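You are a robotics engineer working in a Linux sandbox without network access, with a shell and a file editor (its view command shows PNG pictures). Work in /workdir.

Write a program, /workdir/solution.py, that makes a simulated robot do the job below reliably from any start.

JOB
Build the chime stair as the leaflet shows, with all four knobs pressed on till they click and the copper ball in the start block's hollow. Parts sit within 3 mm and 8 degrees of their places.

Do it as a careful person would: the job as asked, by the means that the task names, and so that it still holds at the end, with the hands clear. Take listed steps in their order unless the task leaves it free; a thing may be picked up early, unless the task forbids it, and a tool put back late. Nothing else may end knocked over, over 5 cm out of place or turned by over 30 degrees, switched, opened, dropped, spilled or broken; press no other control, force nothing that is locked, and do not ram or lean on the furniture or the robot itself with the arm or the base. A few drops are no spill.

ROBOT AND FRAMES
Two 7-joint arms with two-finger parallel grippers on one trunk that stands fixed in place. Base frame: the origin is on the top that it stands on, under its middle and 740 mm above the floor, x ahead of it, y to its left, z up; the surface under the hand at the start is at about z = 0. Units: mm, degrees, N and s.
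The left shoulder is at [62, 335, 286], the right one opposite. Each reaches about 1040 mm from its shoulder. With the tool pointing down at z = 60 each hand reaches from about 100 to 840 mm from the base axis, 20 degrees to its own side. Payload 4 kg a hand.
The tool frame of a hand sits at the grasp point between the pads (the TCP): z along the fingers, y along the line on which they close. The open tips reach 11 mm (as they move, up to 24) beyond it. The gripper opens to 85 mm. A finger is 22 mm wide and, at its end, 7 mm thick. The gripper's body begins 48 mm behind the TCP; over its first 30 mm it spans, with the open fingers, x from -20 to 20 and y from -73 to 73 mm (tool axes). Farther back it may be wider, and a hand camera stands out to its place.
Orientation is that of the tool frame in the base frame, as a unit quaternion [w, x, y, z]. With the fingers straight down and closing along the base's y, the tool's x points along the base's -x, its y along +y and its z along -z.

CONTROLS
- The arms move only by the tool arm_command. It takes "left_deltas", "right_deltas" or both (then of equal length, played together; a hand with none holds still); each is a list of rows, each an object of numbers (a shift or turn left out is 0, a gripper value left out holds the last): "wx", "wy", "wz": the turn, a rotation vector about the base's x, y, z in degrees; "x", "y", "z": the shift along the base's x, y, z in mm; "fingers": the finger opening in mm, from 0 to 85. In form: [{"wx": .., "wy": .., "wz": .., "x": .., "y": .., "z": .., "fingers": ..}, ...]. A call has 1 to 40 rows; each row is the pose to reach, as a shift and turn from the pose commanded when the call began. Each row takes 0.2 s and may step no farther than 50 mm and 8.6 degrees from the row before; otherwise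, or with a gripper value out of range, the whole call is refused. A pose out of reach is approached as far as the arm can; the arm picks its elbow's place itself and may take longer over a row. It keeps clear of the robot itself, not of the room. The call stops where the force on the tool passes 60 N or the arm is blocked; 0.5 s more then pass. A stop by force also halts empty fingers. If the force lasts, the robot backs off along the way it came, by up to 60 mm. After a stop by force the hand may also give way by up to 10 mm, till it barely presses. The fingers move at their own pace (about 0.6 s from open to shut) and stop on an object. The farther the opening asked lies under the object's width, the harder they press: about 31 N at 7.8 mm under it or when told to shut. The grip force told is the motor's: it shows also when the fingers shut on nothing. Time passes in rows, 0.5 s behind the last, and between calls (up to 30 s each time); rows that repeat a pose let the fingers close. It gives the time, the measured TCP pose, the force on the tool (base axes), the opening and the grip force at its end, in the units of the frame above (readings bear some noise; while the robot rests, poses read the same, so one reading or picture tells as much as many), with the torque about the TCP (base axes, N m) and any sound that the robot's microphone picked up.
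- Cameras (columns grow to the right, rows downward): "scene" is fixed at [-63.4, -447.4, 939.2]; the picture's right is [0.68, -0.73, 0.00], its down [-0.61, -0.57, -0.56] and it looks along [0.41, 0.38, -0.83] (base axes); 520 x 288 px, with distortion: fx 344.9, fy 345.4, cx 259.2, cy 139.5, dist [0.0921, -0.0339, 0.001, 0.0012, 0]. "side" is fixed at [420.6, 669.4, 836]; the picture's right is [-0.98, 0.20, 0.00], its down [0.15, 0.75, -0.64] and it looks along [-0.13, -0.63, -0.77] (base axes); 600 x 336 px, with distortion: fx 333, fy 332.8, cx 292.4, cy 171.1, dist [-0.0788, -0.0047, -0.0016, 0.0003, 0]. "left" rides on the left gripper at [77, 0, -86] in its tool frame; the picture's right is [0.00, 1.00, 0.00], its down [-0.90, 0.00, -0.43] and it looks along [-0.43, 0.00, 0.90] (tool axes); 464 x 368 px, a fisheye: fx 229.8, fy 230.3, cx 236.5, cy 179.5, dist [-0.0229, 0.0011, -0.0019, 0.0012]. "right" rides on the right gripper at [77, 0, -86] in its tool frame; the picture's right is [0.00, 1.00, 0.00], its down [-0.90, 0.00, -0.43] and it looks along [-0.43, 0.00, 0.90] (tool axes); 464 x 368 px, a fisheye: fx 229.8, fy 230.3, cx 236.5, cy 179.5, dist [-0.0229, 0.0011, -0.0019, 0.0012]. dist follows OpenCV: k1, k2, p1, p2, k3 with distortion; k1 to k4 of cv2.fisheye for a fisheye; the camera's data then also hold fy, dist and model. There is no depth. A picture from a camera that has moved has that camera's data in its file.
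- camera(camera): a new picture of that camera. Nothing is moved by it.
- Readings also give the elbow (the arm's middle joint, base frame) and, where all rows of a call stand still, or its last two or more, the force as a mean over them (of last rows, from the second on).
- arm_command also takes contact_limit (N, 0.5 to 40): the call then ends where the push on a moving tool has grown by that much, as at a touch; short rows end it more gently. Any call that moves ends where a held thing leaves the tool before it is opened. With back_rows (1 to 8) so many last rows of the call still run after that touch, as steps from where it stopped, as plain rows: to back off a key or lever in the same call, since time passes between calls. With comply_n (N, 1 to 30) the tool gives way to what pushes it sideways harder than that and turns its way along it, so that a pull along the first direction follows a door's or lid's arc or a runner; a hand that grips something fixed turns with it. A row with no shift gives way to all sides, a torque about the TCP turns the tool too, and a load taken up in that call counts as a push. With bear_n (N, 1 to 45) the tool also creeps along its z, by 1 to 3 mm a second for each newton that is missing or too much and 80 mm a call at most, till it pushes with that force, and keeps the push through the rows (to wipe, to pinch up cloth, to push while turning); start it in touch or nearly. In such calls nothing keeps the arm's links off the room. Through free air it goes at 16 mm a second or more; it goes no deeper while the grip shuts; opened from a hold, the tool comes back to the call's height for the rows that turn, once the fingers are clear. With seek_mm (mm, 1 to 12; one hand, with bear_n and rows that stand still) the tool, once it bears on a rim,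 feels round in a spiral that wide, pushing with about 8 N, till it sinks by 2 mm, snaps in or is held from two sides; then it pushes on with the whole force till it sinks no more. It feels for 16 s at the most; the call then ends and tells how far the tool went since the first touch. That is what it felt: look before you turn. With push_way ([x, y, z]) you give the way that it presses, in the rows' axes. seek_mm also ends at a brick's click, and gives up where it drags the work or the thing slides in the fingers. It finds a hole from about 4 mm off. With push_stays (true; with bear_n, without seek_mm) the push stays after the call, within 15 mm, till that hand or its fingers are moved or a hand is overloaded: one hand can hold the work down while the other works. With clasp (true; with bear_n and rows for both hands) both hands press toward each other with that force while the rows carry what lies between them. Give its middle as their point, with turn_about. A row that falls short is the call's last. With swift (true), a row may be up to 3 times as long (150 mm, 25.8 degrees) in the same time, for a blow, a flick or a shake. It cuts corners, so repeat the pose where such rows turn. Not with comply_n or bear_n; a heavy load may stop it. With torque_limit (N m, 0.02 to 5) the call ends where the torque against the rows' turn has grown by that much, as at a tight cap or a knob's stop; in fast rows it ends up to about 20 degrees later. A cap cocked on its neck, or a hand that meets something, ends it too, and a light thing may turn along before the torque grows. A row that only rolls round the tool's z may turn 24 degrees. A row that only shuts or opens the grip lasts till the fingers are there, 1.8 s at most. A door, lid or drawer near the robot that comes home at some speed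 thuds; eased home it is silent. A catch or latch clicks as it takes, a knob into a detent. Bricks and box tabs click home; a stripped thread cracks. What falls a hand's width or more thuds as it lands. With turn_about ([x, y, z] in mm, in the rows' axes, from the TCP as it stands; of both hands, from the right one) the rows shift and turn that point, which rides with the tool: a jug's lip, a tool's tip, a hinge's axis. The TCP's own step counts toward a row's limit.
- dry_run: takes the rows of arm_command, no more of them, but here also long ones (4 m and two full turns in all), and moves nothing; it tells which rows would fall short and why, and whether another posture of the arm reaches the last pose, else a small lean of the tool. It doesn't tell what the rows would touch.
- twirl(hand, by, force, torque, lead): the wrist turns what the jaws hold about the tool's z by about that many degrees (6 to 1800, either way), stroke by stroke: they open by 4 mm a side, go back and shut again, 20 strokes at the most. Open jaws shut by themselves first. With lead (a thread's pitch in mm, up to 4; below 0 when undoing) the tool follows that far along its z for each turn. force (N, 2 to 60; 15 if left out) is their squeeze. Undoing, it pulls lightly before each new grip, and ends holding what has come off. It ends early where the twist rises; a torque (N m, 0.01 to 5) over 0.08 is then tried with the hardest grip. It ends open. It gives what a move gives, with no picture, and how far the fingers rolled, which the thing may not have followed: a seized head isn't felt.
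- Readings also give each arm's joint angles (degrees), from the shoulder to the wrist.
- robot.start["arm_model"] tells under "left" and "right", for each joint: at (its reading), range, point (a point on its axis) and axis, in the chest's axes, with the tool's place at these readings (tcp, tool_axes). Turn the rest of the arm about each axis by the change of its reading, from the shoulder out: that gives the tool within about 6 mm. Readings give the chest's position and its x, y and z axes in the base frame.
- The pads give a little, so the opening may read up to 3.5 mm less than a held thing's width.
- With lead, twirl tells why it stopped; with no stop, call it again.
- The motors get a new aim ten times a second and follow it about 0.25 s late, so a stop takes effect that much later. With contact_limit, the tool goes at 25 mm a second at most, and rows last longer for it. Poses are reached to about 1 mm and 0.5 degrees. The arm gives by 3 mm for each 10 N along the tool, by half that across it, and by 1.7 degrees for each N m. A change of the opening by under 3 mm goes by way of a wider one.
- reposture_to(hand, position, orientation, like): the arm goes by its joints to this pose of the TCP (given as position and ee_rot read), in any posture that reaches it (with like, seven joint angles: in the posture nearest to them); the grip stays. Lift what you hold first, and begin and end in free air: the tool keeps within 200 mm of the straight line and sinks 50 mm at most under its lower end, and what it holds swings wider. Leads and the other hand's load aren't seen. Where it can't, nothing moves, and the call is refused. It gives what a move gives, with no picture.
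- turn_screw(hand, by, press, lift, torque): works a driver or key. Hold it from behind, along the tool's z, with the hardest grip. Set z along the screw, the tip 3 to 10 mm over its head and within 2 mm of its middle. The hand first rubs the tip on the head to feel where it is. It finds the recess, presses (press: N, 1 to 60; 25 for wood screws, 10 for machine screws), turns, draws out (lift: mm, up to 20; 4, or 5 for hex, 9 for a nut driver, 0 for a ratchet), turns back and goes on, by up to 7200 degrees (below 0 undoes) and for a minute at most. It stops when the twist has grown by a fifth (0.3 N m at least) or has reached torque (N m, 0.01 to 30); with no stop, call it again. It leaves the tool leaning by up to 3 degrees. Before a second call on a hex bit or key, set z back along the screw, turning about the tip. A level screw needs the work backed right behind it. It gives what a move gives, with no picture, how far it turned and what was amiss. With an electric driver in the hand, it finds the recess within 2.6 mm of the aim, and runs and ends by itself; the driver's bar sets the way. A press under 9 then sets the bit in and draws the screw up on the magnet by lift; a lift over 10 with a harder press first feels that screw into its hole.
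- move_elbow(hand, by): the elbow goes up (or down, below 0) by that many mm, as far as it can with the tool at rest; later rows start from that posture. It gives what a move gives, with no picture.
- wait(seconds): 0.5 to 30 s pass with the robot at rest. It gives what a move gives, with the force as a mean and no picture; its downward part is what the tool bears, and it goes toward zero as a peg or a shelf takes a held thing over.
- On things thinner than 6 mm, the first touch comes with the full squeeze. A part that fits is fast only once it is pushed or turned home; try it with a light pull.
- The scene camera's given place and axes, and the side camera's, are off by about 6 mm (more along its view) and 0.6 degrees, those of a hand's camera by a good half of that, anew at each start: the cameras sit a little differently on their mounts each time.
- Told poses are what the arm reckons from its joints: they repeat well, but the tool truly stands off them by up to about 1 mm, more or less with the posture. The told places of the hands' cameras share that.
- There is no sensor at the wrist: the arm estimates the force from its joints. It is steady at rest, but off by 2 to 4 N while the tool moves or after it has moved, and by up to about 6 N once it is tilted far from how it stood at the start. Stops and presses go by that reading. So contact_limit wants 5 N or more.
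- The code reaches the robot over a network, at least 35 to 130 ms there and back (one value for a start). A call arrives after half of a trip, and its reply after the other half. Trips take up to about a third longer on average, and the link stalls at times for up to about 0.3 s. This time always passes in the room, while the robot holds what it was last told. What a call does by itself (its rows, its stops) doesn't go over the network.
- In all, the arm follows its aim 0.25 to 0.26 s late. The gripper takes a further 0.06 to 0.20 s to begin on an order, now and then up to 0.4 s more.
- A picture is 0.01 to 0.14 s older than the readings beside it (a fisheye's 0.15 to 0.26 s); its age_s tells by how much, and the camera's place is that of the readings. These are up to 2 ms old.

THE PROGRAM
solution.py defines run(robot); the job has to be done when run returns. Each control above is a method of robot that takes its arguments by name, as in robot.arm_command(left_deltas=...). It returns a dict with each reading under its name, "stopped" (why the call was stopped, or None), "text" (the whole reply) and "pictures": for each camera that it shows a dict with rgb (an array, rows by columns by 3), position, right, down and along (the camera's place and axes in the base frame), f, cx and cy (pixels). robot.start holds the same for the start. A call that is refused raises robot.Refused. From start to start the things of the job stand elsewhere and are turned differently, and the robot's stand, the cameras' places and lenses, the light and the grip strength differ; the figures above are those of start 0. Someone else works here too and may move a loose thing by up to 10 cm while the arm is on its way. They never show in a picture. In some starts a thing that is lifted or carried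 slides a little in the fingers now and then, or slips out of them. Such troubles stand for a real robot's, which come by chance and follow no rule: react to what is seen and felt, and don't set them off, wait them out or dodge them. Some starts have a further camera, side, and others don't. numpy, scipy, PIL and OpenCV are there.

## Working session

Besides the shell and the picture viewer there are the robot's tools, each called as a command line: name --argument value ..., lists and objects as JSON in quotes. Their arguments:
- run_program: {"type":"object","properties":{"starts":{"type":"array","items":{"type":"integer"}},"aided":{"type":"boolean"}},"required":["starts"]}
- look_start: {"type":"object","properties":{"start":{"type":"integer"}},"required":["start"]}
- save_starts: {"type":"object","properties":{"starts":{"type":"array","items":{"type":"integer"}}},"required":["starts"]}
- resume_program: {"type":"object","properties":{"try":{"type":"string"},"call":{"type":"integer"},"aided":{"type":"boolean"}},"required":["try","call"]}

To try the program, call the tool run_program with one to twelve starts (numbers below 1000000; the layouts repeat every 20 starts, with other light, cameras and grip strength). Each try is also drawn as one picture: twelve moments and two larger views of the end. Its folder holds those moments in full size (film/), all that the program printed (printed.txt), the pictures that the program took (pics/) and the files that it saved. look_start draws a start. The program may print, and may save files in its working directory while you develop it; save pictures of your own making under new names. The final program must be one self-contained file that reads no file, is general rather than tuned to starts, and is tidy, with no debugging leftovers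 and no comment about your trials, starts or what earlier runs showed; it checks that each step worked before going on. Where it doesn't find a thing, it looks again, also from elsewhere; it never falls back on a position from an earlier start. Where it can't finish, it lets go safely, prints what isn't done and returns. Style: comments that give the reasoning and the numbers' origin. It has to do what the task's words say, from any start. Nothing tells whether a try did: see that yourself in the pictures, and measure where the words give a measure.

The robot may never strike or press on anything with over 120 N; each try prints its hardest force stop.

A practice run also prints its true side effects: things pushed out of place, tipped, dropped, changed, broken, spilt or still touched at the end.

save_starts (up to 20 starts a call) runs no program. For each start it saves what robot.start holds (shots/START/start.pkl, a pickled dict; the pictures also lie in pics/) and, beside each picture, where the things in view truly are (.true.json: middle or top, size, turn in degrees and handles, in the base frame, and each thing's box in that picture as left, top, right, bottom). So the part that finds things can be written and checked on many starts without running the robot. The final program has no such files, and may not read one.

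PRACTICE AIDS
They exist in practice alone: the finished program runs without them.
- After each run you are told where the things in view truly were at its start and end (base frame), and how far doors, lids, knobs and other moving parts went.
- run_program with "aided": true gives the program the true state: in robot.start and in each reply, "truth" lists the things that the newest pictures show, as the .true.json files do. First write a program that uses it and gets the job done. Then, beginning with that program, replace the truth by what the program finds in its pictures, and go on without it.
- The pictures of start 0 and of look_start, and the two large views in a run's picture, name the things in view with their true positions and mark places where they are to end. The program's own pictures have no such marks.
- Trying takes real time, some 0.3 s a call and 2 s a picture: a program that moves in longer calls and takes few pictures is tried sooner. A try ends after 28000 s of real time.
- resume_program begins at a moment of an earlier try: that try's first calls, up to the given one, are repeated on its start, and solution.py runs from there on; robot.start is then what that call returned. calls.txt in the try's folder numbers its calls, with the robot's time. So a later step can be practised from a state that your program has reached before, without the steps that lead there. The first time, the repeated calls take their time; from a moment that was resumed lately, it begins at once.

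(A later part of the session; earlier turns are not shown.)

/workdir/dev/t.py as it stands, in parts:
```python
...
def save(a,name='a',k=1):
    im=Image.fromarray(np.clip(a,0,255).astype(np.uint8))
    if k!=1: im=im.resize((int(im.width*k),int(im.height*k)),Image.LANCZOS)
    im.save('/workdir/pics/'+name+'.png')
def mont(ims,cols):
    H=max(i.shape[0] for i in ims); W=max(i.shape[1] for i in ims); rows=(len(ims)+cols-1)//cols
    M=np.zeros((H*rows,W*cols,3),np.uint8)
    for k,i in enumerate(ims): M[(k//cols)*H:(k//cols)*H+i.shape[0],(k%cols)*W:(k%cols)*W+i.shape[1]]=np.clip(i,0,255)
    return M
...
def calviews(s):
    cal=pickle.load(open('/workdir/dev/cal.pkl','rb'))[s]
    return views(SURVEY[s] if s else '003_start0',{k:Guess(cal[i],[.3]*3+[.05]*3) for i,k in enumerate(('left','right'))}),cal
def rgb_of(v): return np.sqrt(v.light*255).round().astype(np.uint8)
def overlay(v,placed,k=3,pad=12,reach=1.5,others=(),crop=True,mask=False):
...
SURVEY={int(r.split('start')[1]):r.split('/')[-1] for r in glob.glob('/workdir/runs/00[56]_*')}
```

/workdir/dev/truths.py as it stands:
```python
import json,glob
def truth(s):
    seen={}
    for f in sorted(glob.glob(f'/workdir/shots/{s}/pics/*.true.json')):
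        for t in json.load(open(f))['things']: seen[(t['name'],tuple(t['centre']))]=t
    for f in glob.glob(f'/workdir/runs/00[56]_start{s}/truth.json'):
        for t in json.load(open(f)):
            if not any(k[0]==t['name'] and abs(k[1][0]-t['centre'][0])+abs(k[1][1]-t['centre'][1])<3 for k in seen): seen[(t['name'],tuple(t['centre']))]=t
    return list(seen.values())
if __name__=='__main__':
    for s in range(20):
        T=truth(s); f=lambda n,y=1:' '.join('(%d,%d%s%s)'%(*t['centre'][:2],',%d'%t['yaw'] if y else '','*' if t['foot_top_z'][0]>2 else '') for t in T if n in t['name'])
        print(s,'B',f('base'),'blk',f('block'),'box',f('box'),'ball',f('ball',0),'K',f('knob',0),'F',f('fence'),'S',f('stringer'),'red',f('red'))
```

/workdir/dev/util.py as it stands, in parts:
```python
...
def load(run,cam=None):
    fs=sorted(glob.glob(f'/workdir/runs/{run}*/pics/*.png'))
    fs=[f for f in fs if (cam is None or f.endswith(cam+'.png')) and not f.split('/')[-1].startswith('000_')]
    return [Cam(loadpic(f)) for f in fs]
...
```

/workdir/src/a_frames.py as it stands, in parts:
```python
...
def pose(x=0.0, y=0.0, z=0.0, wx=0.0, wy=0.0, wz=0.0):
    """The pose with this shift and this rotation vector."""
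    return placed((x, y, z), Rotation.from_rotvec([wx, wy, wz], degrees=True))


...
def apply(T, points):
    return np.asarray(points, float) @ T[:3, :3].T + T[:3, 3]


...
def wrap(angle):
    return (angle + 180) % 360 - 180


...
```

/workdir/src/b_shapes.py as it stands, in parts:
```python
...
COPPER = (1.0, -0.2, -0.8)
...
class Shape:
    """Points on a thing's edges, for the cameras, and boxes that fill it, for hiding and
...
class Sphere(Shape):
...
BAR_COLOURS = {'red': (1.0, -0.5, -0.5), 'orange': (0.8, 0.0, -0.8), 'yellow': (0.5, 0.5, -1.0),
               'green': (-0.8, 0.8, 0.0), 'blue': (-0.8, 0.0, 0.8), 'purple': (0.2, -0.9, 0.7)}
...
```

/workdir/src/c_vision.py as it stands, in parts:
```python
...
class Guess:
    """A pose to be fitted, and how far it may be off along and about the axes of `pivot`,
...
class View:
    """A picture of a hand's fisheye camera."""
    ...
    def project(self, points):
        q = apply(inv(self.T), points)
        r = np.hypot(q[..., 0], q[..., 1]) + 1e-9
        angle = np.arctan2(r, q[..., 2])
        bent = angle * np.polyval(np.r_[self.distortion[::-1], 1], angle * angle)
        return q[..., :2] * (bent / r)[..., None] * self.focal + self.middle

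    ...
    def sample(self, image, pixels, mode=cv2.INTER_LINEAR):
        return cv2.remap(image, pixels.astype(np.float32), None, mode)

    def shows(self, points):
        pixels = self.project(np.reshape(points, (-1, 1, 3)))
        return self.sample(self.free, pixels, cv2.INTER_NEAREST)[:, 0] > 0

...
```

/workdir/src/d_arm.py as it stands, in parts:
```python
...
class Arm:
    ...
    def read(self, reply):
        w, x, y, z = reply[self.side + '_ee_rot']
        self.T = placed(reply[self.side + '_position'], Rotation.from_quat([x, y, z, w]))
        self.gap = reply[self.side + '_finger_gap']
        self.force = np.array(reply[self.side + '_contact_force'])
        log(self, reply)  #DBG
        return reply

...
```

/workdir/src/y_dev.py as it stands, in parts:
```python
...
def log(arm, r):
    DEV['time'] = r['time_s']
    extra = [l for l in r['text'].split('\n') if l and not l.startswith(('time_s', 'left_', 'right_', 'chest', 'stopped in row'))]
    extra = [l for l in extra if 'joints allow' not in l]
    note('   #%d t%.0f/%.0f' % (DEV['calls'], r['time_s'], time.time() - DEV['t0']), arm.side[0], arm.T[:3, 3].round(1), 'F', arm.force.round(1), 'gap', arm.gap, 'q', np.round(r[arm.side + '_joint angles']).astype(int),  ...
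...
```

```bash
cd /workdir; sed -n '1,/===== 1/p' runs/007_start0/log.txt | cut -c1-260
```

```text
   #0 t0/0 l [541.1  51.6 316. ] F [0. 0. 0.] gap 85.2 q [ 21  36 -20  55  12  90 143]  
   #0 t0/0 r [ 445.3 -311.8  283.8] F [0. 0. 0.] gap 85.2 q [-49  40 -91  96  41  86 135]  
swing [370. 230. 260.] -90 [ 18.   6.   0. 110.  -0.  65.  72.]
   #1 t4/4 l [370.1 230.5 259.9] F [ 2.6 -1.8  1.1] gap 85.2 q [ 14   6  -4 110   1  65  72]  
swing [ 370. -230.  260.] 90 [ 18.   6.   0. 110.   0.  65.  72.]
   #2 t9/8 r [ 370.1 -230.3  260.3] F [-0.9 -0.4 -0.3] gap 85.2 q [ 16   6  -2 110   0  64  72]  
   #3 t10/9 l [370.2 230.1 259.8] F [ 2.3 -0.5  0.7] gap 85.2 q [ 14   6  -4 110   1  65  72]  
   view 1
   #5 t11/12 r [ 370.  -230.4  260.2] F [-0.9 -0.4 -0.4] gap 85.2 q [ 16   6  -2 110   0  64  72]  
   view 2
find [((0.7), [322.3, -6.6, -2.4], -85.3)] next [(0.38)]
find [((0.73), [539.8, 12.0, 3.4], 2.0), ((0.55), [537.4, 183.0, -0.1], 0.3), ((0.54), [537.3, 218.0, -0.2], 0.3), ((0.51), [276.6, 65.0, -1.0], -0.5)] next [(0.44)]
find [((0.77), [733.9, -620.0, -0.4], -0.8), ((0.75), [733.8, -644.0, -0.4], -0.7), ((0.73), [735.3, -668.0, -0.1], -0.2), ((0.68), [735.8, -592.0, -0.8], -0.6)] next [(0.3)]
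swing [ 330. -410.  260.] 90 [-17.  -0.   0. 116.  -0.  64. 107.]
   #7 t16/19 r [ 329.2 -409.9  260.1] F [-0.8 -0.1  0.8] gap 85.2 q [ -4  -1  13 117   0  64 107]  
   #8 t17/21 r [ 329.5 -409.7  260. ] F [-0.5  0.   0.4] gap 85.2 q [ -4  -1  13 117   0  64 107]  
   view 3
swing [322.  -7. 165.] -167 [ 52.  25.   0. 103.   0.  52. 115.]
   #10 t20/25 l [321.7  -7.3 165.1] F [1.  0.8 1.5] gap 85.2 q [ 52  25   0 103   0  52 115]  
   #11 t21/25 l [322.   -6.9 165.3] F [0.6 0.7 0.5] gap 85.2 q [ 52  25   0 103   0  52 115]  
   view 4
swing [322.  -7. 165.] -52 [ 52.  25.   0. 103.  -0.  52.   0.]
   #13 t28/33 l [322.4  -6.8 165.6] F [ 2.7 -0.6 -0.1] gap 85.2 q [ 54  25   2 103  -1  52   1]  
   #14 t29/35 l [322.4  -6.7 165.4] F [ 2.4 -0.7  0.3] gap 85.2 q [ 54  25   2 103  -1  52   1]  
   view 5
swing [322.  -7. 165.] 63 [  52.   25.    0.  103.    0.   52. -115.]
   #16 t36/42 l [322.4  -6.4 164.7] F [ 1.9 -0.4  1.8] gap 85.2 q [  53   25    2  103   -1   52 -114]  
   #17 t37/43 l [322.4  -6.4 164.7] F [ 1.5 -0.1  2. ] gap 85.2 q [  53   25    2  103   -1   52 -114]  
   view 6
calibrated 0.9878213802435724 [-1.66  0.11 -1.03  0.07 -0.16 -0.04] [324.74  -7.22  -0.    -0.     0.   -85.19]
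swing [370. 400. 260.] -90 [-13.   5.   0. 111.   0.  64. 103.]
   #19 t48/53 l [369.9 400.6 259.9] F [ 2.2 -0.5 -0.8] gap 85.2 q [-11   4   2 111   0  64 103]  
   #20 t50/55 l [370.  400.5 259.8] F [ 1.8 -0.6 -0.9] gap 85.2 q [-11   4   2 111   0  64 103]  
   view 7
swing [325.  -7. 165.] 166 [ 51.  24.   0. 104.  -0.  52. 115.]
   #22 t53/59 r [324.1  -6.9 165.2] F [-1.  -0.6 -0.3] gap 85.2 q [ 50  24  -1 105   1  51 114]  
   #23 t54/59 r [324.4  -7.3 165.3] F [-1.4 -0.6 -0.7] gap 85.2 q [ 49  24  -1 105   1  51 114]  
   view 8
swing [325.  -7. 165.] 51 [ 51.  24.   0. 104.   0.  52.   0.]
   #25 t60/65 r [324.7  -7.2 165.7] F [-0.8 -0.3 -1. ] gap 85.2 q [ 51  24   1 104  -1  52   1]  
   #26 t62/67 r [324.7  -7.2 165.5] F [-0.6 -0.2 -0.8] gap 85.2 q [ 51  24   1 104  -1  52   1]  
   view 9
swing [325.  -7. 165.] -64 [  51.   24.    0.  104.   -0.   52. -115.]
   #28 t68/72 r [324.5  -7.4 165.6] F [-0.8  0.  -1.7] gap 85.2 q [  51   24    1  105    0   51 -114]  
   #29 t69/73 r [324.5  -7.4 165.5] F [-0.8  0.  -1.4] gap 85.2 q [  51   24    1  105    0   51 -114]  
   view 10
calibrated 0.9884667571234735 [-5.44 -0.32 -3.75 -0.49 -0.12  0.05] [324.54  -6.74  -0.    -0.     0.   -85.33]
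swing [ 330. -410.  260.] 90 [-17.  -0.   0. 116.  -0.  64. 107.]
   #31 t81/84 r [ 330.4 -410.3  259.9] F [-0.9  0.9 -0.8] gap 85.2 q [-10   0   7 116   0  64 107]  
spot stringer
find [((0.75), [411.0, 298.0, 3.8], -90.5), ((0.68), [465.2, 297.5, 3.6], -90.7)] next [(0.41)]
spot purple bar
find [((0.77), [288.8, 324.7, 12.4], 89.4), ((0.74), [290.6, 224.3, 12.8], 89.3), ((0.59), [316.7, 224.0, 12.9], 88.9)] next [(0.45)]
spot blue bar
find [((0.93), [287.9, 224.3, 12.8], 89.3), ((0.67), [286.7, 324.6, 12.1], 89.5), ((0.64), [292.3, 374.6, 12.7], 89.3), ((0.61), [258.8, 224.7, 12.9], 89.2), ((0.57), [317.2, 223.8, 13.0], 89.2)] next []
spot green bar
find [((0.77), [289.6, 374.7, 12.6], 89.4), ((0.68), [285.5, 224.2, 12.8], 89.3), ((0.51), [259.6, 375.2, 12.7], 89.4)] next [(0.45)]
spot yellow bar
find [((0.89), [287.4, 174.1, 12.8], 89.4), ((0.63), [293.2, 425.0, 12.9], 89.1), ((0.61), [283.7, 274.5, 12.8], 89.4), ((0.53), [258.8, 425.6, 12.7], 89.6)] next [(0.48)]
spot orange bar
find [((0.67), [290.3, 424.7, 12.7], 89.5), ((0.66), [291.4, 274.4, 12.8], 89.3), ((0.6), [284.9, 173.9, 13.0], 89.3), ((0.55), [273.2, 274.6, 12.7], 89.3)] next [(0.48)]
spot red bar
find [((0.78), [288.4, 274.4, 12.5], 89.4), ((0.69), [287.7, 424.2, 13.0], 89.5), ((0.63), [282.9, 173.9, 12.9], 89.3)] next [(0.48)]
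find [((0.87), [365.5, -309.4, -0.1], 179.8), ((0.54), [365.4, -325.9, 0.0], 179.7)] next [(0.49)]
spot fence
find [((0.82), [427.2, -309.9, 9.8], -90.0), ((0.78), [481.1, -309.8, 9.9], -90.0), ((0.51), [428.7, -291.4, 10.1], -90.1), ((0.51), [484.8, -283.9, 10.1], -90.1)] next [(0.5)]
spot start block
find [((0.83), [484.0, -80.3, 0.7], 5.0), ((0.54), [664.5, 653.1, 0.2], 90.1)] next [(0.29)]
spot end box
find [((0.76), [187.5, -171.4, 0.7], -175.3), ((0.5), [665.8, 652.2, 0.2], -91.2)] next [(0.32)]
spot ball
find [] next [(0.38)]
spot knob
find [((0.95), [465.5, 58.5, -0.2], -0.2), ((0.89), [580.1, -314.4, 0.0], 0.1), ((0.83), [264.8, -384.9, 3.9], 0.1), ((0.8), [134.6, -410.5, -0.0], 0.0), ((0.77), [481.4, -213.1, 4.1], 0.1), ((0.76), [427.8, -212.2, 4.3], -0.1)] next [(0.47)]
===== 0 stringer call 31 t 81.1
plan stringer left 1.1 [-13.5    0.    48.34 180.     0.     0.  ] (0, 0) None
cmd 1 [0. 0. 0. 0. 0. 0.] 25 {}
   #32 t112/212 l [370.  400.5 259.8] F [ 0.5 -0.5  0.9] gap 25.6 q [-11   4   2 111   0  64 103]  
swing [411. 311. 159.] -91 [  3.  17.   0. 117.   0.  46.  87.]
   #33 t114/214 l [411.1 311.  159.1] F [1.2 0.4 1.4] gap 25.6 q [  3  17   0 117   0  46  88]  
   #34 t115/215 l [411.2 311.4 159.4] F [ 1.1 -0.4  1.2] gap 25.6 q [  3  17   0 117   0  46  88]  
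   view 11
sight stringer 0.83 [ 0.07 -0.35  0.23 -0.01  0.02 -0.06] [410.65 297.92   4.06   0.04   0.04 -90.6 ]
cmd 14 [ -0.41  -0.02 -64.99   0.09   0.12  -0.24] None {'contact_limit': 10}
   #36 t119/218 l [410.3 311.8  93.6] F [ 1.2 -0.2  1.6] gap 25.6 q [  2  25  -1 122   0  33  88]  
   #37 t120/220 l [410.5 311.8  93.9] F [1.3 0.3 1.6] gap 25.6 q [  2  25  -1 122   0  33  88]  
   view 12
sight stringer 0.83 [ 0.17 -0.23  0.11  0.01 -0.01 -0.  ] [410.42 297.75   4.16   0.04   0.03 -90.6 ]
cmd 2 [ 0.06 -0.59 -2.38  0.09  0.07  0.28] None {}
   #39 t121/222 l [411.1 311.1  91.8] F [2.7 1.  1.4] gap 25.6 q [  3  26   0 121   1  33  87]  
cmd 15 [ -0.54   0.11 -39.28  -0.29  -0.33  -0.2 ] None {'contact_limit': 8}
   #40 t124/226 l [410.3 311.1  52.5] F [1.9 0.5 2.4] gap 25.6 q [  2  31  -1 124   1  25  87]  
cmd 2 [0. 0. 0. 0. 0. 0.] 4 {}
   #41 t126/228 l [410.4 311.1  52.6] F [1.5 0.6 2.1] gap 12.0 q [  2  31  -1 124   1  25  87]  
cmd 5 [ 0.  0. 16.  0.  0.  0.] None {}
   #42 t127/231 l [410.4 311.2  68.3] F [ 2.  -0.4 -1.3] gap 12.0 q [  2  29  -1 123   1  28  87]  
cmd 6 [  0.     0.   120.19   0.     0.     0.  ] None {}
   #43 t129/235 l [410.3 310.9 189. ] F [ 1.8 -0.2 -0.1] gap 12.0 q [  1  14  -2 114   1  52  87]  
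swing [287.   4. 188.] -80 [ 55.  20.   0. 106.  -0.  54.  25.]
   #44 t133/239 l [287.3   3.8 188.2] F [3.7 1.1 0.2] gap 12.0 q [ 53  20  -3 106   1  54  25]  
cmd 5 [ -0.16  -0.21 -87.77  -0.04  -0.02   0.14] None {}
   #45 t134/242 l [287.    3.5 100.8] F [2.  0.1 0.6] gap 12.0 q [ 53  29  -3 113   2  39  24]  
   #46 t136/243 l [287.1   3.4 100.7] F [2.1 0.1 0.5] gap 12.0 q [ 53  29  -3 113   2  39  24]  
   view 13
line_up [0.93 0.55] work [ 0.27  0.09 -0.09 -0.17  0.03  0.07] load [ 0.09  0.3  -0.2   0.03  0.12 -0.07] off [-0.1  -0.52 36.47  0.25 -0.08 -0.05]
line_up [0.93 0.55] work [ 0.27  0.09 -0.09 -0.17  0.03  0.07] load [ 0.08  0.25 -0.17  0.02  0.12 -0.02] off [-0.11 -0.49 36.44  0.24 -0.08 -0.1 ]
cmd 6 [  0.61  -0.05 -24.42   0.04   0.25   0.1 ] None {'contact_limit': 8}
   #48 t137/247 l [287.7   3.6  75.8] F [ 1.9 -0.3  0.2] gap 12.0 q [ 54  32  -1 114   1  34  24]  
   #49 t138/248 l [287.8   3.5  76. ] F [ 1.8 -0.3  0. ] gap 12.0 q [ 54  32  -1 114   1  34  24]  
   view 14
line_up [0.94 0.77] work [ 0.06 -0.21 -0.11 -0.17  0.07  0.06] load [ 0.01  0.03 -0.06  0.01  0.02 -0.01] off [-0.17  0.61 11.82  0.23 -0.11  0.34]
line_up [0.94 0.77] work [ 0.06 -0.21 -0.11 -0.17  0.07  0.06] load [ 0.01  0.02 -0.05  0.01  0.01 -0.01] off [-0.18  0.61 11.81  0.23 -0.11  0.33]
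cmd 2 [-0.3  -0.32 -3.78  0.07  0.25 -0.33] None {}
   #51 t140/251 l [287.5   3.   72.2] F [ 1.7 -1.7 -0.6] gap 12.0 q [ 53  32  -2 114   1  34  25]  
aligned [ 0.21 -0.55  8.   -0.54 -0.04 -0.24]
cmd 10 [ -0.  -0. -10.   0.   0.   0.] None {'contact_limit': 7}
   #52 t142/254 l [287.8   2.9  64.4] F [1.4 0.8 2.5] gap 12.0 q [ 53  33  -2 114   1  33  25] STOP stopped in row 10 (left hand): the force on the tool changed by as much as was asked; the  
descended [ 0.44 -0.19  0.22 -0.47 -0.13 -0.24]
cmd 2 [0. 0. 0. 0. 0. 0.] 22 {}
   #53 t143/256 l [287.8   2.9  64.4] F [1.1 0.4 2.4] gap 22.0 q [ 53  33  -2 114   1  33  25]  
cmd 6 [ 0.  0. 55.  0.  0.  0.] None {}
   #54 t145/258 l [287.3   3.5 119.4] F [1.3 0.5 0.4] gap 22.4 q [ 52  27  -3 111   1  42  25]  
   #55 t146/259 l [287.3   3.5 119.2] F [1.3 0.8 0.3] gap 22.4 q [ 52  27  -3 111   1  42  25]  
   view 15
inspect stringer 0.79 [ 0.07 -0.02  0.12  0.12  0.05 -0.1 ] work [-0.16  0.2  -0.03 -0.12  0.01 -0.01]
inspect stringer 0.79 [ 0.07 -0.12  0.06  0.    0.01 -0.06] work [-0.16  0.2  -0.03 -0.12  0.01 -0.01]
===== 1 stringer call 56 t 146.1
```

View /workdir/runs/007_start8/film.png

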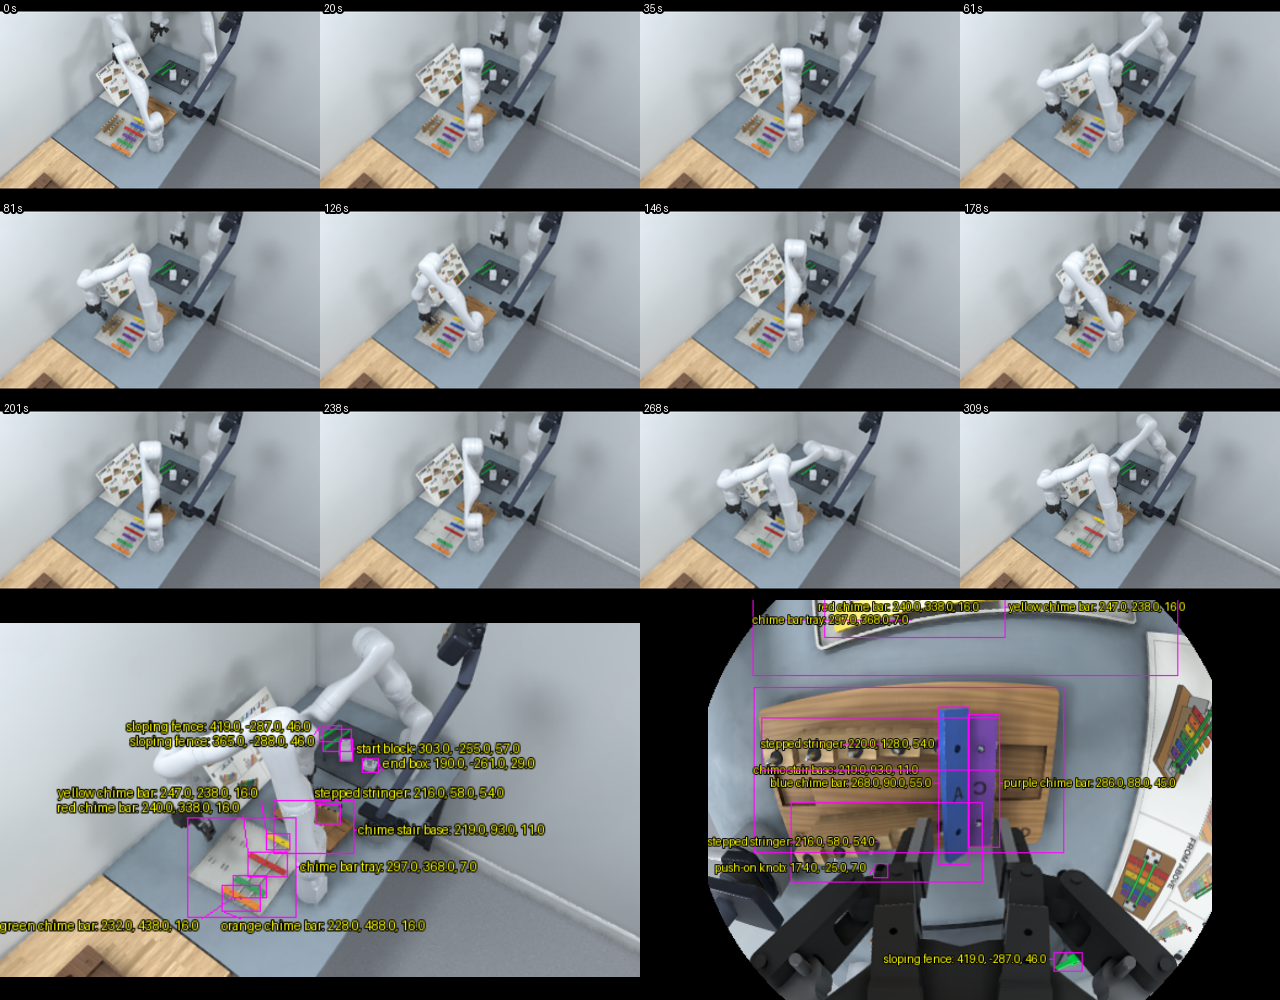

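```bash
cd /workdir; cat > dev/lg.py <<'E'
import sys,re
f=sys.argv[1]; f=f if '/' in f else '/workdir/runs/%s/log.txt'%f
a=int(sys.argv[2]) if len(sys.argv)>2 else 0; b=int(sys.argv[3]) if len(sys.argv)>3 else a; mode=sys.argv[4] if len(sys.argv)>4 else 's'
k=-1
for l in open(f):
    l=l.rstrip()
    if l.startswith('====='): k=int(l.split()[1])
    if not a<=k<=b: continue
    l=re.sub(r' +',' ',l).replace('[ ','[').replace(' ]',']').replace('stopped in row','row').replace('the force on the tool changed by as much as was asked','LIMIT')
    if mode=='s' and (l.startswith(('cmd',' view','swing')) or l.startswith(' #') and 'STOP' not in l and len(l.split(']')[-1])<3): continue
    if mode=='m': l=re.sub(r'q \[.*?\]','',l)
    print(l[:int(sys.argv[5]) if len(sys.argv)>5 else 230])
E
python3 dev/lg.py 007_start8 2 3 s; python3 dev/lg.py 007_start4 -1 1 s | head -50
```

```text
===== 2 purple bar call 91 t 208.0
plan purple bar left 3.9 [0. -5.9 24.53 -119.27 119.27 15.7] -15 None
sight purple bar 0.81 [-0.49 -0.39 -0.21 -0. -0. -0.1] [235.49 388.24 12.96 0.01 0.01 94.23]
sight purple bar 0.87 [-0.35 -0.04 0.16 0.03 0. -0.02] [235.55 387.89 13.11 0.03 0.04 94.21]
line_up [0.77 0.84] work [-0.09 0.17 0.51 -0.04 0.17 0.08] load [0.05 0.1 -0.15 0.05 0.13 0.11] off [-0.17 -0.3 40.44 0.03 -0.05 -0.45]
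line_up [0.77 0.84] work [-0.09 0.17 0.51 -0.04 0.17 0.08] load [-0.01 0.1 -0.05 0.03 0.05 0.1] off [-0.17 -0.21 40.35 0.11 -0.04 -0.43]
line_up [0.78 0.8] work [0.3 -0.2 0.41 -0.02 0.17 0.02] load [-0.37 0.13 0.56 -0.03 -0.21 0.01] off [-0.04 0.11 14.99 -0.04 -0.3 0.03]
line_up [0.78 0.8] work [0.3 -0.2 0.41 -0.02 0.17 0.02] load [-0.18 0.12 0.21 -0.01 -0.02 0.] off [-0.03 -0.19 15.28 -0.23 -0.32 0.04]
aligned [-0.3 0.03 11.98 -0.18 0.29 0.06]
descended [0.06 -0.18 -0.5 -0.02 0.29 0.06]
inspect purple bar 0.86 [0.13 2.31 -2.68 0.07 0.02 0.14] work [-0.23 0.12 0.3 -0.01 0.15 -0.02]
inspect purple bar 0.79 [0.14 1.28 -0.11 -0.01 -0. 0.11] work [-0.23 0.12 0.3 -0.01 0.15 -0.02]
===== 3 blue bar call 122 t 250.5
plan blue bar right 1.0 [0. 0. 24.05 127.28 -127.28 -0.] 0 None
sight blue bar 0.88 [-1.53 -0.19 -0.45 -0.02 -0.01 0.18] [243.26 287.2 12.84 0.01 0.01 94.5]
sight blue bar 0.83 [0.07 0.09 -0.18 0.02 -0. 0.] [243.16 287.27 12.66 0.02 0.02 94.5]
line_up [0.68 0.73] work [0.24 -0.65 0.03 0.01 0.13 0.15] load [0.08 0.07 1.87 0. -1.3 0.01] off [-0.62 0.39 38.35 -1.02 0.02 -0.27]
line_up [0.68 0.72] work [0.24 -0.65 0.03 0.01 0.13 0.15] load [0.34 0.12 0.89 -0. -0.25 0.02] off [-0.57 0.75 39.34 0.03 0.01 -0.29]
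 #143 t292/479 r [258.8 89.9 104.] F [-1.4 -0.6 -0.1] gap 12.8 q [63 34 -2 100 1 45 21] STOP row 4 (right hand): the held thing left the tool; the commanded pose is now the
line_up [0.66 0.25] work [0.51 0.23 0.25 0.09 0.23 -0.02] load [2.8 -1.32 -0.03 0.01 -0.5 -0.08] off [-2.14 3.39 28.72 -0.58 -0.05 0.3]
line_up [0.66 0.1] work [0.51 0.23 0.25 0.09 0.23 -0.02] load [1.3 -0.54 0.07 0.01 -0.05 -0.06] off [-1.35 1.95 28.62 -0.13 -0.05 0.28]
aligned [-0.16 0.07 12.12 -0.17 -0.05 0.32]
 #151 t300/493 r [262. 88.1 80.2] F [-0.4 1. 2.] gap 14.3 q [62 37 -2 101 2 42 21] STOP row 11 (right hand): LIMIT; the
descended [2.03 0.29 4.93 -0.16 -0.21 0.32]
 #152 t305/505 r [268.9 88.3 70.4] F [0.3 0.2 2.9] gap 14.3 q [67 38 1 102 5 39 17] STOP row 2 (right hand): it sank and bears again, or is held from two sides; the com the right tool went since the first touch: [6.5, -0.3, -9.4]
sought [10.74 0.61 -4.82 -0.85 -4.28 0.14]
inspect blue bar 0.25 [-1.91 -0.27 0.87 0.52 -0.21 -0.22] work [-0.48 -0.26 0.42 0.1 0.02 0.05]
inspect blue bar 0.25 [-1.86 -0.42 0.01 0. -0. -0.08] work [-0.48 -0.26 0.42 0.1 0.02 0.05]
find [((0.96), [319.6, -101.6, 3.7], -90.0), ((0.65), [319.4, -116.1, 0.8], -90.0)] next [(0.44)]
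find [((0.75), [532.7, -72.6, 1.9], 0.6), ((0.73), [534.2, -210.1, 0.2], -0.6), ((0.67), [533.9, -229.7, 0.5], -0.6), ((0.65), [534.3, -185.6, 0.7], -0.5), ((0.56), [551.3, -72.5, 2.6], -3.1)] next [(0.44)]
find [((0.61), [427.1, -760.1, -0.7], -3.1), ((0.54), [426.9, -704.1, -0.7], -3.8), ((0.54), [428.7, -724.2, -0.8], -3.2)] next [(0.44)]
calibrated 0.9864201093671099 [-2.73 -0.15 -1.53 -0.1 -0.04 0.04] [320.16 -105.2 -0. -0. 0. -90.05]
calibrated 0.9849803106883626 [-0.57 0.97 4.92 -0.07 0.08 0.05] [319.98 -104.67 0. -0. 0. -89.9]
spot stringer
find [((0.82), [402.8, 237.4, 4.3], -82.9), ((0.82), [456.5, 244.0, 4.2], -83.0), ((0.58), [405.6, 209.5, 3.4], -83.0)] next [(0.46)]
spot purple bar
find [((0.77), [278.6, 247.7, 13.2], 96.9), ((0.7), [293.1, 148.8, 12.9], 96.9), ((0.59), [265.0, 145.5, 12.9], 96.7), ((0.53), [319.1, 152.0, 12.9], 97.0), ((0.52), [303.9, 250.7, 13.1], 97.0)] next [(0.45)]
spot blue bar
find [((0.88), [290.7, 148.6, 13.0], 96.9), ((0.58), [274.9, 298.0, 13.2], 96.5), ((0.57), [261.7, 145.2, 13.0], 96.7), ((0.55), [281.0, 248.0, 12.6], 96.8), ((0.54), [321.5, 152.4, 13.0], 97.0)] next [(0.22)]
spot green bar
find [((0.78), [272.3, 297.5, 12.9], 96.7), ((0.66), [288.5, 148.5, 13.0], 96.8), ((0.52), [269.9, 146.3, 13.0], 96.9)] next [(0.47)]
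spot yellow bar
find [((0.89), [296.7, 98.7, 12.7], 96.9), ((0.77), [289.6, 198.5, 13.9], 96.6), ((0.73), [277.0, 197.0, 13.9], 96.5), ((0.65), [269.5, 347.5, 13.5], 96.8), ((0.61), [278.6, 96.4, 12.9], 96.9), ((0.52), [248.8, 345.1, 13.5], 96.8)
spot orange bar
find [((0.79), [287.4, 198.2, 14.0], 96.6), ((0.77), [266.8, 347.2, 13.3], 96.9), ((0.73), [271.4, 196.3, 13.9], 96.6), ((0.61), [294.2, 98.7, 12.9], 96.9), ((0.54), [253.1, 345.6, 13.4], 96.9)] next [(0.49)]
spot red bar
find [((0.84), [284.7, 198.0, 13.0], 96.6), ((0.62), [264.3, 346.9, 13.2], 96.9), ((0.56), [301.9, 99.7, 13.0], 96.9)] next [(0.42)]
find [((0.72), [365.6, -407.6, 0.5], -180.0)] next [(0.5)]
spot fence
find [((0.77), [427.3, -409.5, 9.9], -90.0)] next [(0.44)]
spot fence
find [((0.85), [426.8, -409.4, 10.0], -90.0)] next [(0.41)]
spot start block
find [((0.8), [251.2, -461.0, 4.6], 59.0)] next [(0.3)]
spot end box
find [((0.78), [192.5, -209.2, 0.7], 3.2)] next [(0.37)]
spot ball
find [((0.77), [290.6, 206.6, 4.1], 0.0), ((0.73), [272.6, 199.0, 4.0], -0.0), ((0.71), [307.8, 203.7, 4.0], 0.0), ((0.68), [306.1, -244.5, 0.1], -0.0), ((0.66), [236.3, 95.8, 4.0], -0.0), ((0.51), [212.7, 193.3, 4.3], 0.0)] next 
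spot knob
find [((0.93), [179.2, -277.2, 0.3], 0.3), ((0.87), [322.1, -433.1, 3.8], -0.0), ((0.57), [395.9, 284.4, 4.1], -0.0), ((0.52), [428.2, -313.7, 4.0], 0.0)] next [(0.48)]
spot knob
find [((0.9), [179.1, -277.3, -0.1], -0.0), ((0.81), [322.1, -433.3, 3.7], -0.0), ((0.57), [395.9, 284.4, 4.1], -0.0), ((0.52), [428.2, -313.7, 4.0], 0.0)] next [(0.48)]
spot knob
find [((0.9), [179.1, -277.3, -0.1], -0.0), ((0.81), [322.1, -433.3, 3.7], -0.0), ((0.57), [395.9, 284.4, 4.1], -0.0), ((0.52), [428.2, -313.7, 4.0], 0.0)] next [(0.48)]
===== 0 stringer call 35 t 93.7
plan stringer left 1.0 [-13.5 0. 48.34 180. 0. 0.] (0, 0) None
sight stringer 0.83 [-0.21 -0.09 -0.29 0.01 0.01 -0.26] [402.71 237.61 4.01 0.02 0.03 -83.15]
sight stringer 0.88 [0.37 0.09 0.31 0. 0.03 0.02] [402.84 237.26 4.32 0.05 0.04 -83.14]
line_up [0.92 0.55] work [0.31 -0.18 -0.28 -0.15 0.04 -0.25] load [-0.21 0.31 3.61 -0.02 0.07 0.09] off [-1.56 0.21 33.39 0.12 -0.01 0.29]
line_up [0.92 0.44] work [0.31 -0.18 -0.28 -0.15 0.04 -0.25] load [-0.02 0.28 0.94 -0.02 -1.21 0.1] off [-2.05 0.24 35.78 0.12 1.26 0.29]
line_up [0.92 0.73] work [0.13 -0.01 0.06 -0.15 0.05 -0.03] load [-0.21 -0.01 2.68 -0. 1.25 0.03] off [0.06 -0.24 9.29 0.13 -1.06 0.21]
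line_up [0.92 0.64] work [0.13 -0.01 0.06 -0.15 0.05 -0.03] load [-0.02 -0.02 0.44 -0. -0.22 0.04] off [-0.59 -0.24 11.19 0.12 0.4 0.21]
aligned [0.11 0.05 8.32 -0.1 -0.11 -0.22]
 #59 t157/271 l [283.8 -91.3 70.4] F [-1.5 0.6 -1.2] gap 12.0 q [59 38 -3 100 1 40 23] STOP row 7 (left hand): LIMIT; the c
descended [0.31 -0.21 4.58 -0.19 -0.35 -0.22]
 #60 t168/289 l [283.1 -92.3 67.7] F [-0.6 1.7 -1.6] gap 12.0 q [60 39 -2 100 3 40 21] STOP row 2 (left hand): it sank and bears again, or is held from two sides; the comm the left tool went since the first touch: [-1.0, -1.1, -2.
sought [0.51 -0.07 1.67 0.9 0.49 -0.36]
inspect stringer 0.72 [0.59 -0.18 0.29 0.21 0.04 0.03] work [0.02 0.26 -0.25 -0.14 0.03 0.02]
```

```bash
cd /workdir; cat >> dev/t.py <<'E'
def rv(run,n):
    d=pickle.load(open(f'/workdir/runs/{run}/view_{n:03d}.pkl','rb')); v=View(d['picture'],d['tcp'],Guess(d['mount'],[.3]*3+[.05]*3),d['gap']); v.side=d['side']; v.number=n; return v
def rshown(run,n):
    d=pickle.load(open(f'/workdir/runs/{run}/shown_{n:03d}.pkl','rb')); out=[]
    for key in ('placed','others'):
        L=[]
        for e,so,r,c,T in d[key]:
            s=Sphere(r,COPPER) if r else Shape(convex=c); s.solids=so
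            if e is not None: s.edges=e
            L.append((s,T))
        out.append(L)
    return out
def show(run,ns,cols=2,k=1.4,crop=False,raw=False):
    import os; ims=[]
    for n in ns:
        v=rv(run,n)
        if not raw and os.path.exists(f'/workdir/runs/{run}/shown_{n:03d}.pkl'):
            P,O=rshown(run,n); im=overlay(v,P,k=k,others=O,crop=crop)
        else: im=cv2.resize(rgb_of(v),None,fx=abs(k) if k>0 else 1,fy=abs(k) if k>0 else 1,interpolation=cv2.INTER_CUBIC)
        cv2.putText(im,str(n),(4,16),0,.6,(255,0,255),2); ims.append(im)
    save(mont(ims,cols))
E
python3 - <<'E'
exec(open('/workdir/dev/t.py').read())
save(mont([rgb_of(rv(r,n)) for r in ('007_start0','007_start4','007_start8') for n in (1,2,3)],3))
E
```

```text
(no output)
```

View /workdir/pics/a.png

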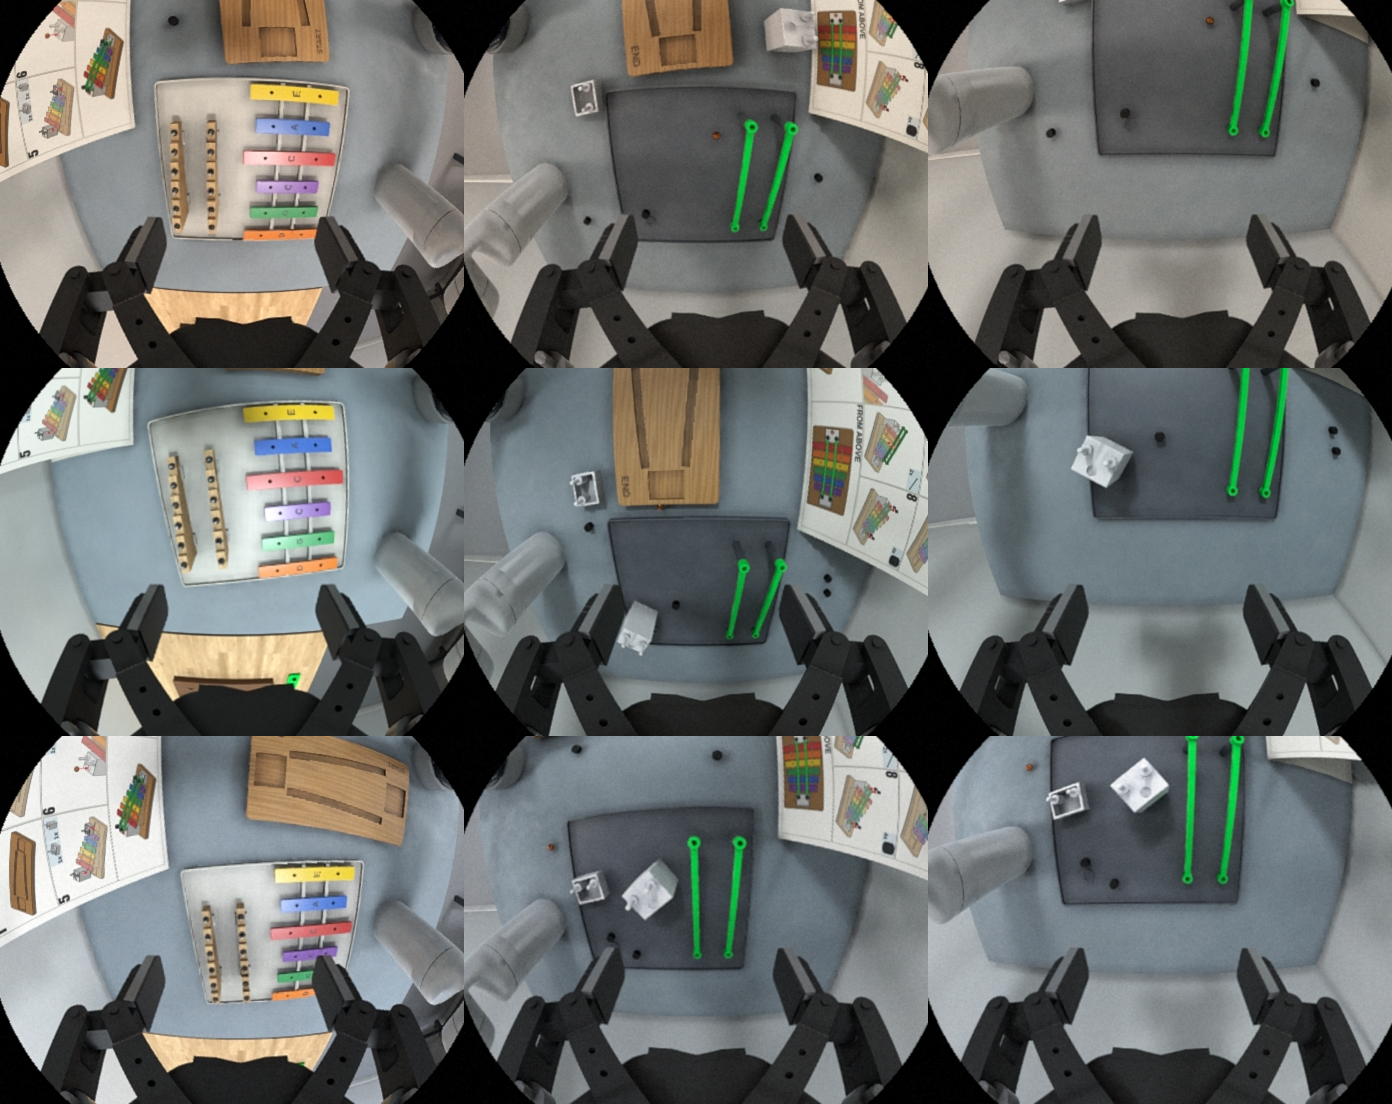

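```bash
cd /workdir; python3 - <<'E'
exec(open('/workdir/dev/t.py').read())
import colorsys
res={}
for s in sorted(SURVEY):
    V,c=calviews(s)
    for t in truth(s):
        n=t['name'].split()[0]
        if n in BAR_COLOURS: pts=apply(pose(*t['centre'][:2],18,wz=t['yaw']),[(x,y,0) for x in(-6,6) for y in range(-45,46,10)]); vs=[V[0],V[7]]
        elif n=='copper': pts=np.array([t['centre']])+np.array([(x,y,0) for x in(-3,0,3) for y in(-3,0,3)]); vs=V
        else: continue
        for v in vs:
            ok=v.shows(pts)
            if ok.mean()>.7:
                col=np.median(v.sample(rgb_of(v),v.project(pts[ok][:,None]))[:,0],0); h,sa,va=colorsys.rgb_to_hsv(*col); res.setdefault(n,[]).append((wrap(h*360-100)+100,sa,va,s))
for n,a in res.items():
    a=np.array(a); print(n,len(a),'hue',np.percentile(a[:,0],[0,10,50,90,100]),'sat',np.percentile(a[:,1],[0,10,50,90,100]),'val',np.percentile(a[:,2],[0,10,50,90,100]))
ims=[]
for s in sorted(SURVEY):
    V,c=calviews(s)
    for t in truth(s):
        if 'ball' in t['name']:
            vs=sorted([v for v in V if v.shows(t['centre'])[0]],key=lambda v:norm(v.eye-t['centre']))
            for v in vs[:1]+vs[-1:]:
                u=v.project(np.array(t['centre'],float)); im=cv2.getRectSubPix(rgb_of(v),(28,28),tuple(u.astype(float))); ims.append(cv2.resize(im,None,fx=6,fy=6,interpolation=cv2.INTER_CUBIC))
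save(mont(ims,7))
E
```

```text
red 28 hue [-7.88 -1.42  1.97  5.9  13.73] sat [0.26 0.32 0.57 0.69 0.7 ] val [175.5 188.1 218.  254.3 255. ]
orange 24 hue [21.27 23.8  25.88 29.88 42.32] sat [0.15 0.28 0.5  0.66 0.69] val [219.   222.4  248.75 255.   255.  ]
yellow 15 hue [48.53 49.56 51.78 56.9  58.95] sat [0.33 0.5  0.69 0.73 0.76] val [199.5 212.8 252.  255.  255. ]
green 25 hue [106.78 127.19 135.56 143.88 165.1 ] sat [0.24 0.29 0.37 0.47 0.49] val [158.  168.1 196.  236.4 241. ]
blue 26 hue [218.13 219.   220.09 221.96 223.71] sat [0.32 0.35 0.62 0.67 0.74] val [161.5  189.25 211.25 235.75 252.  ]
purple 26 hue [-79.55 -77.53 264.43 275.9  277.94] sat [0.09 0.25 0.39 0.46 0.48] val [155.   157.   193.25 245.75 254.  ]
copper 84 hue [16.55 20.08 23.61 32.2  48.  ] sat [0.08 0.48 0.62 0.7  0.78] val [ 66.   89.9 110.5 134.  159. ]
```

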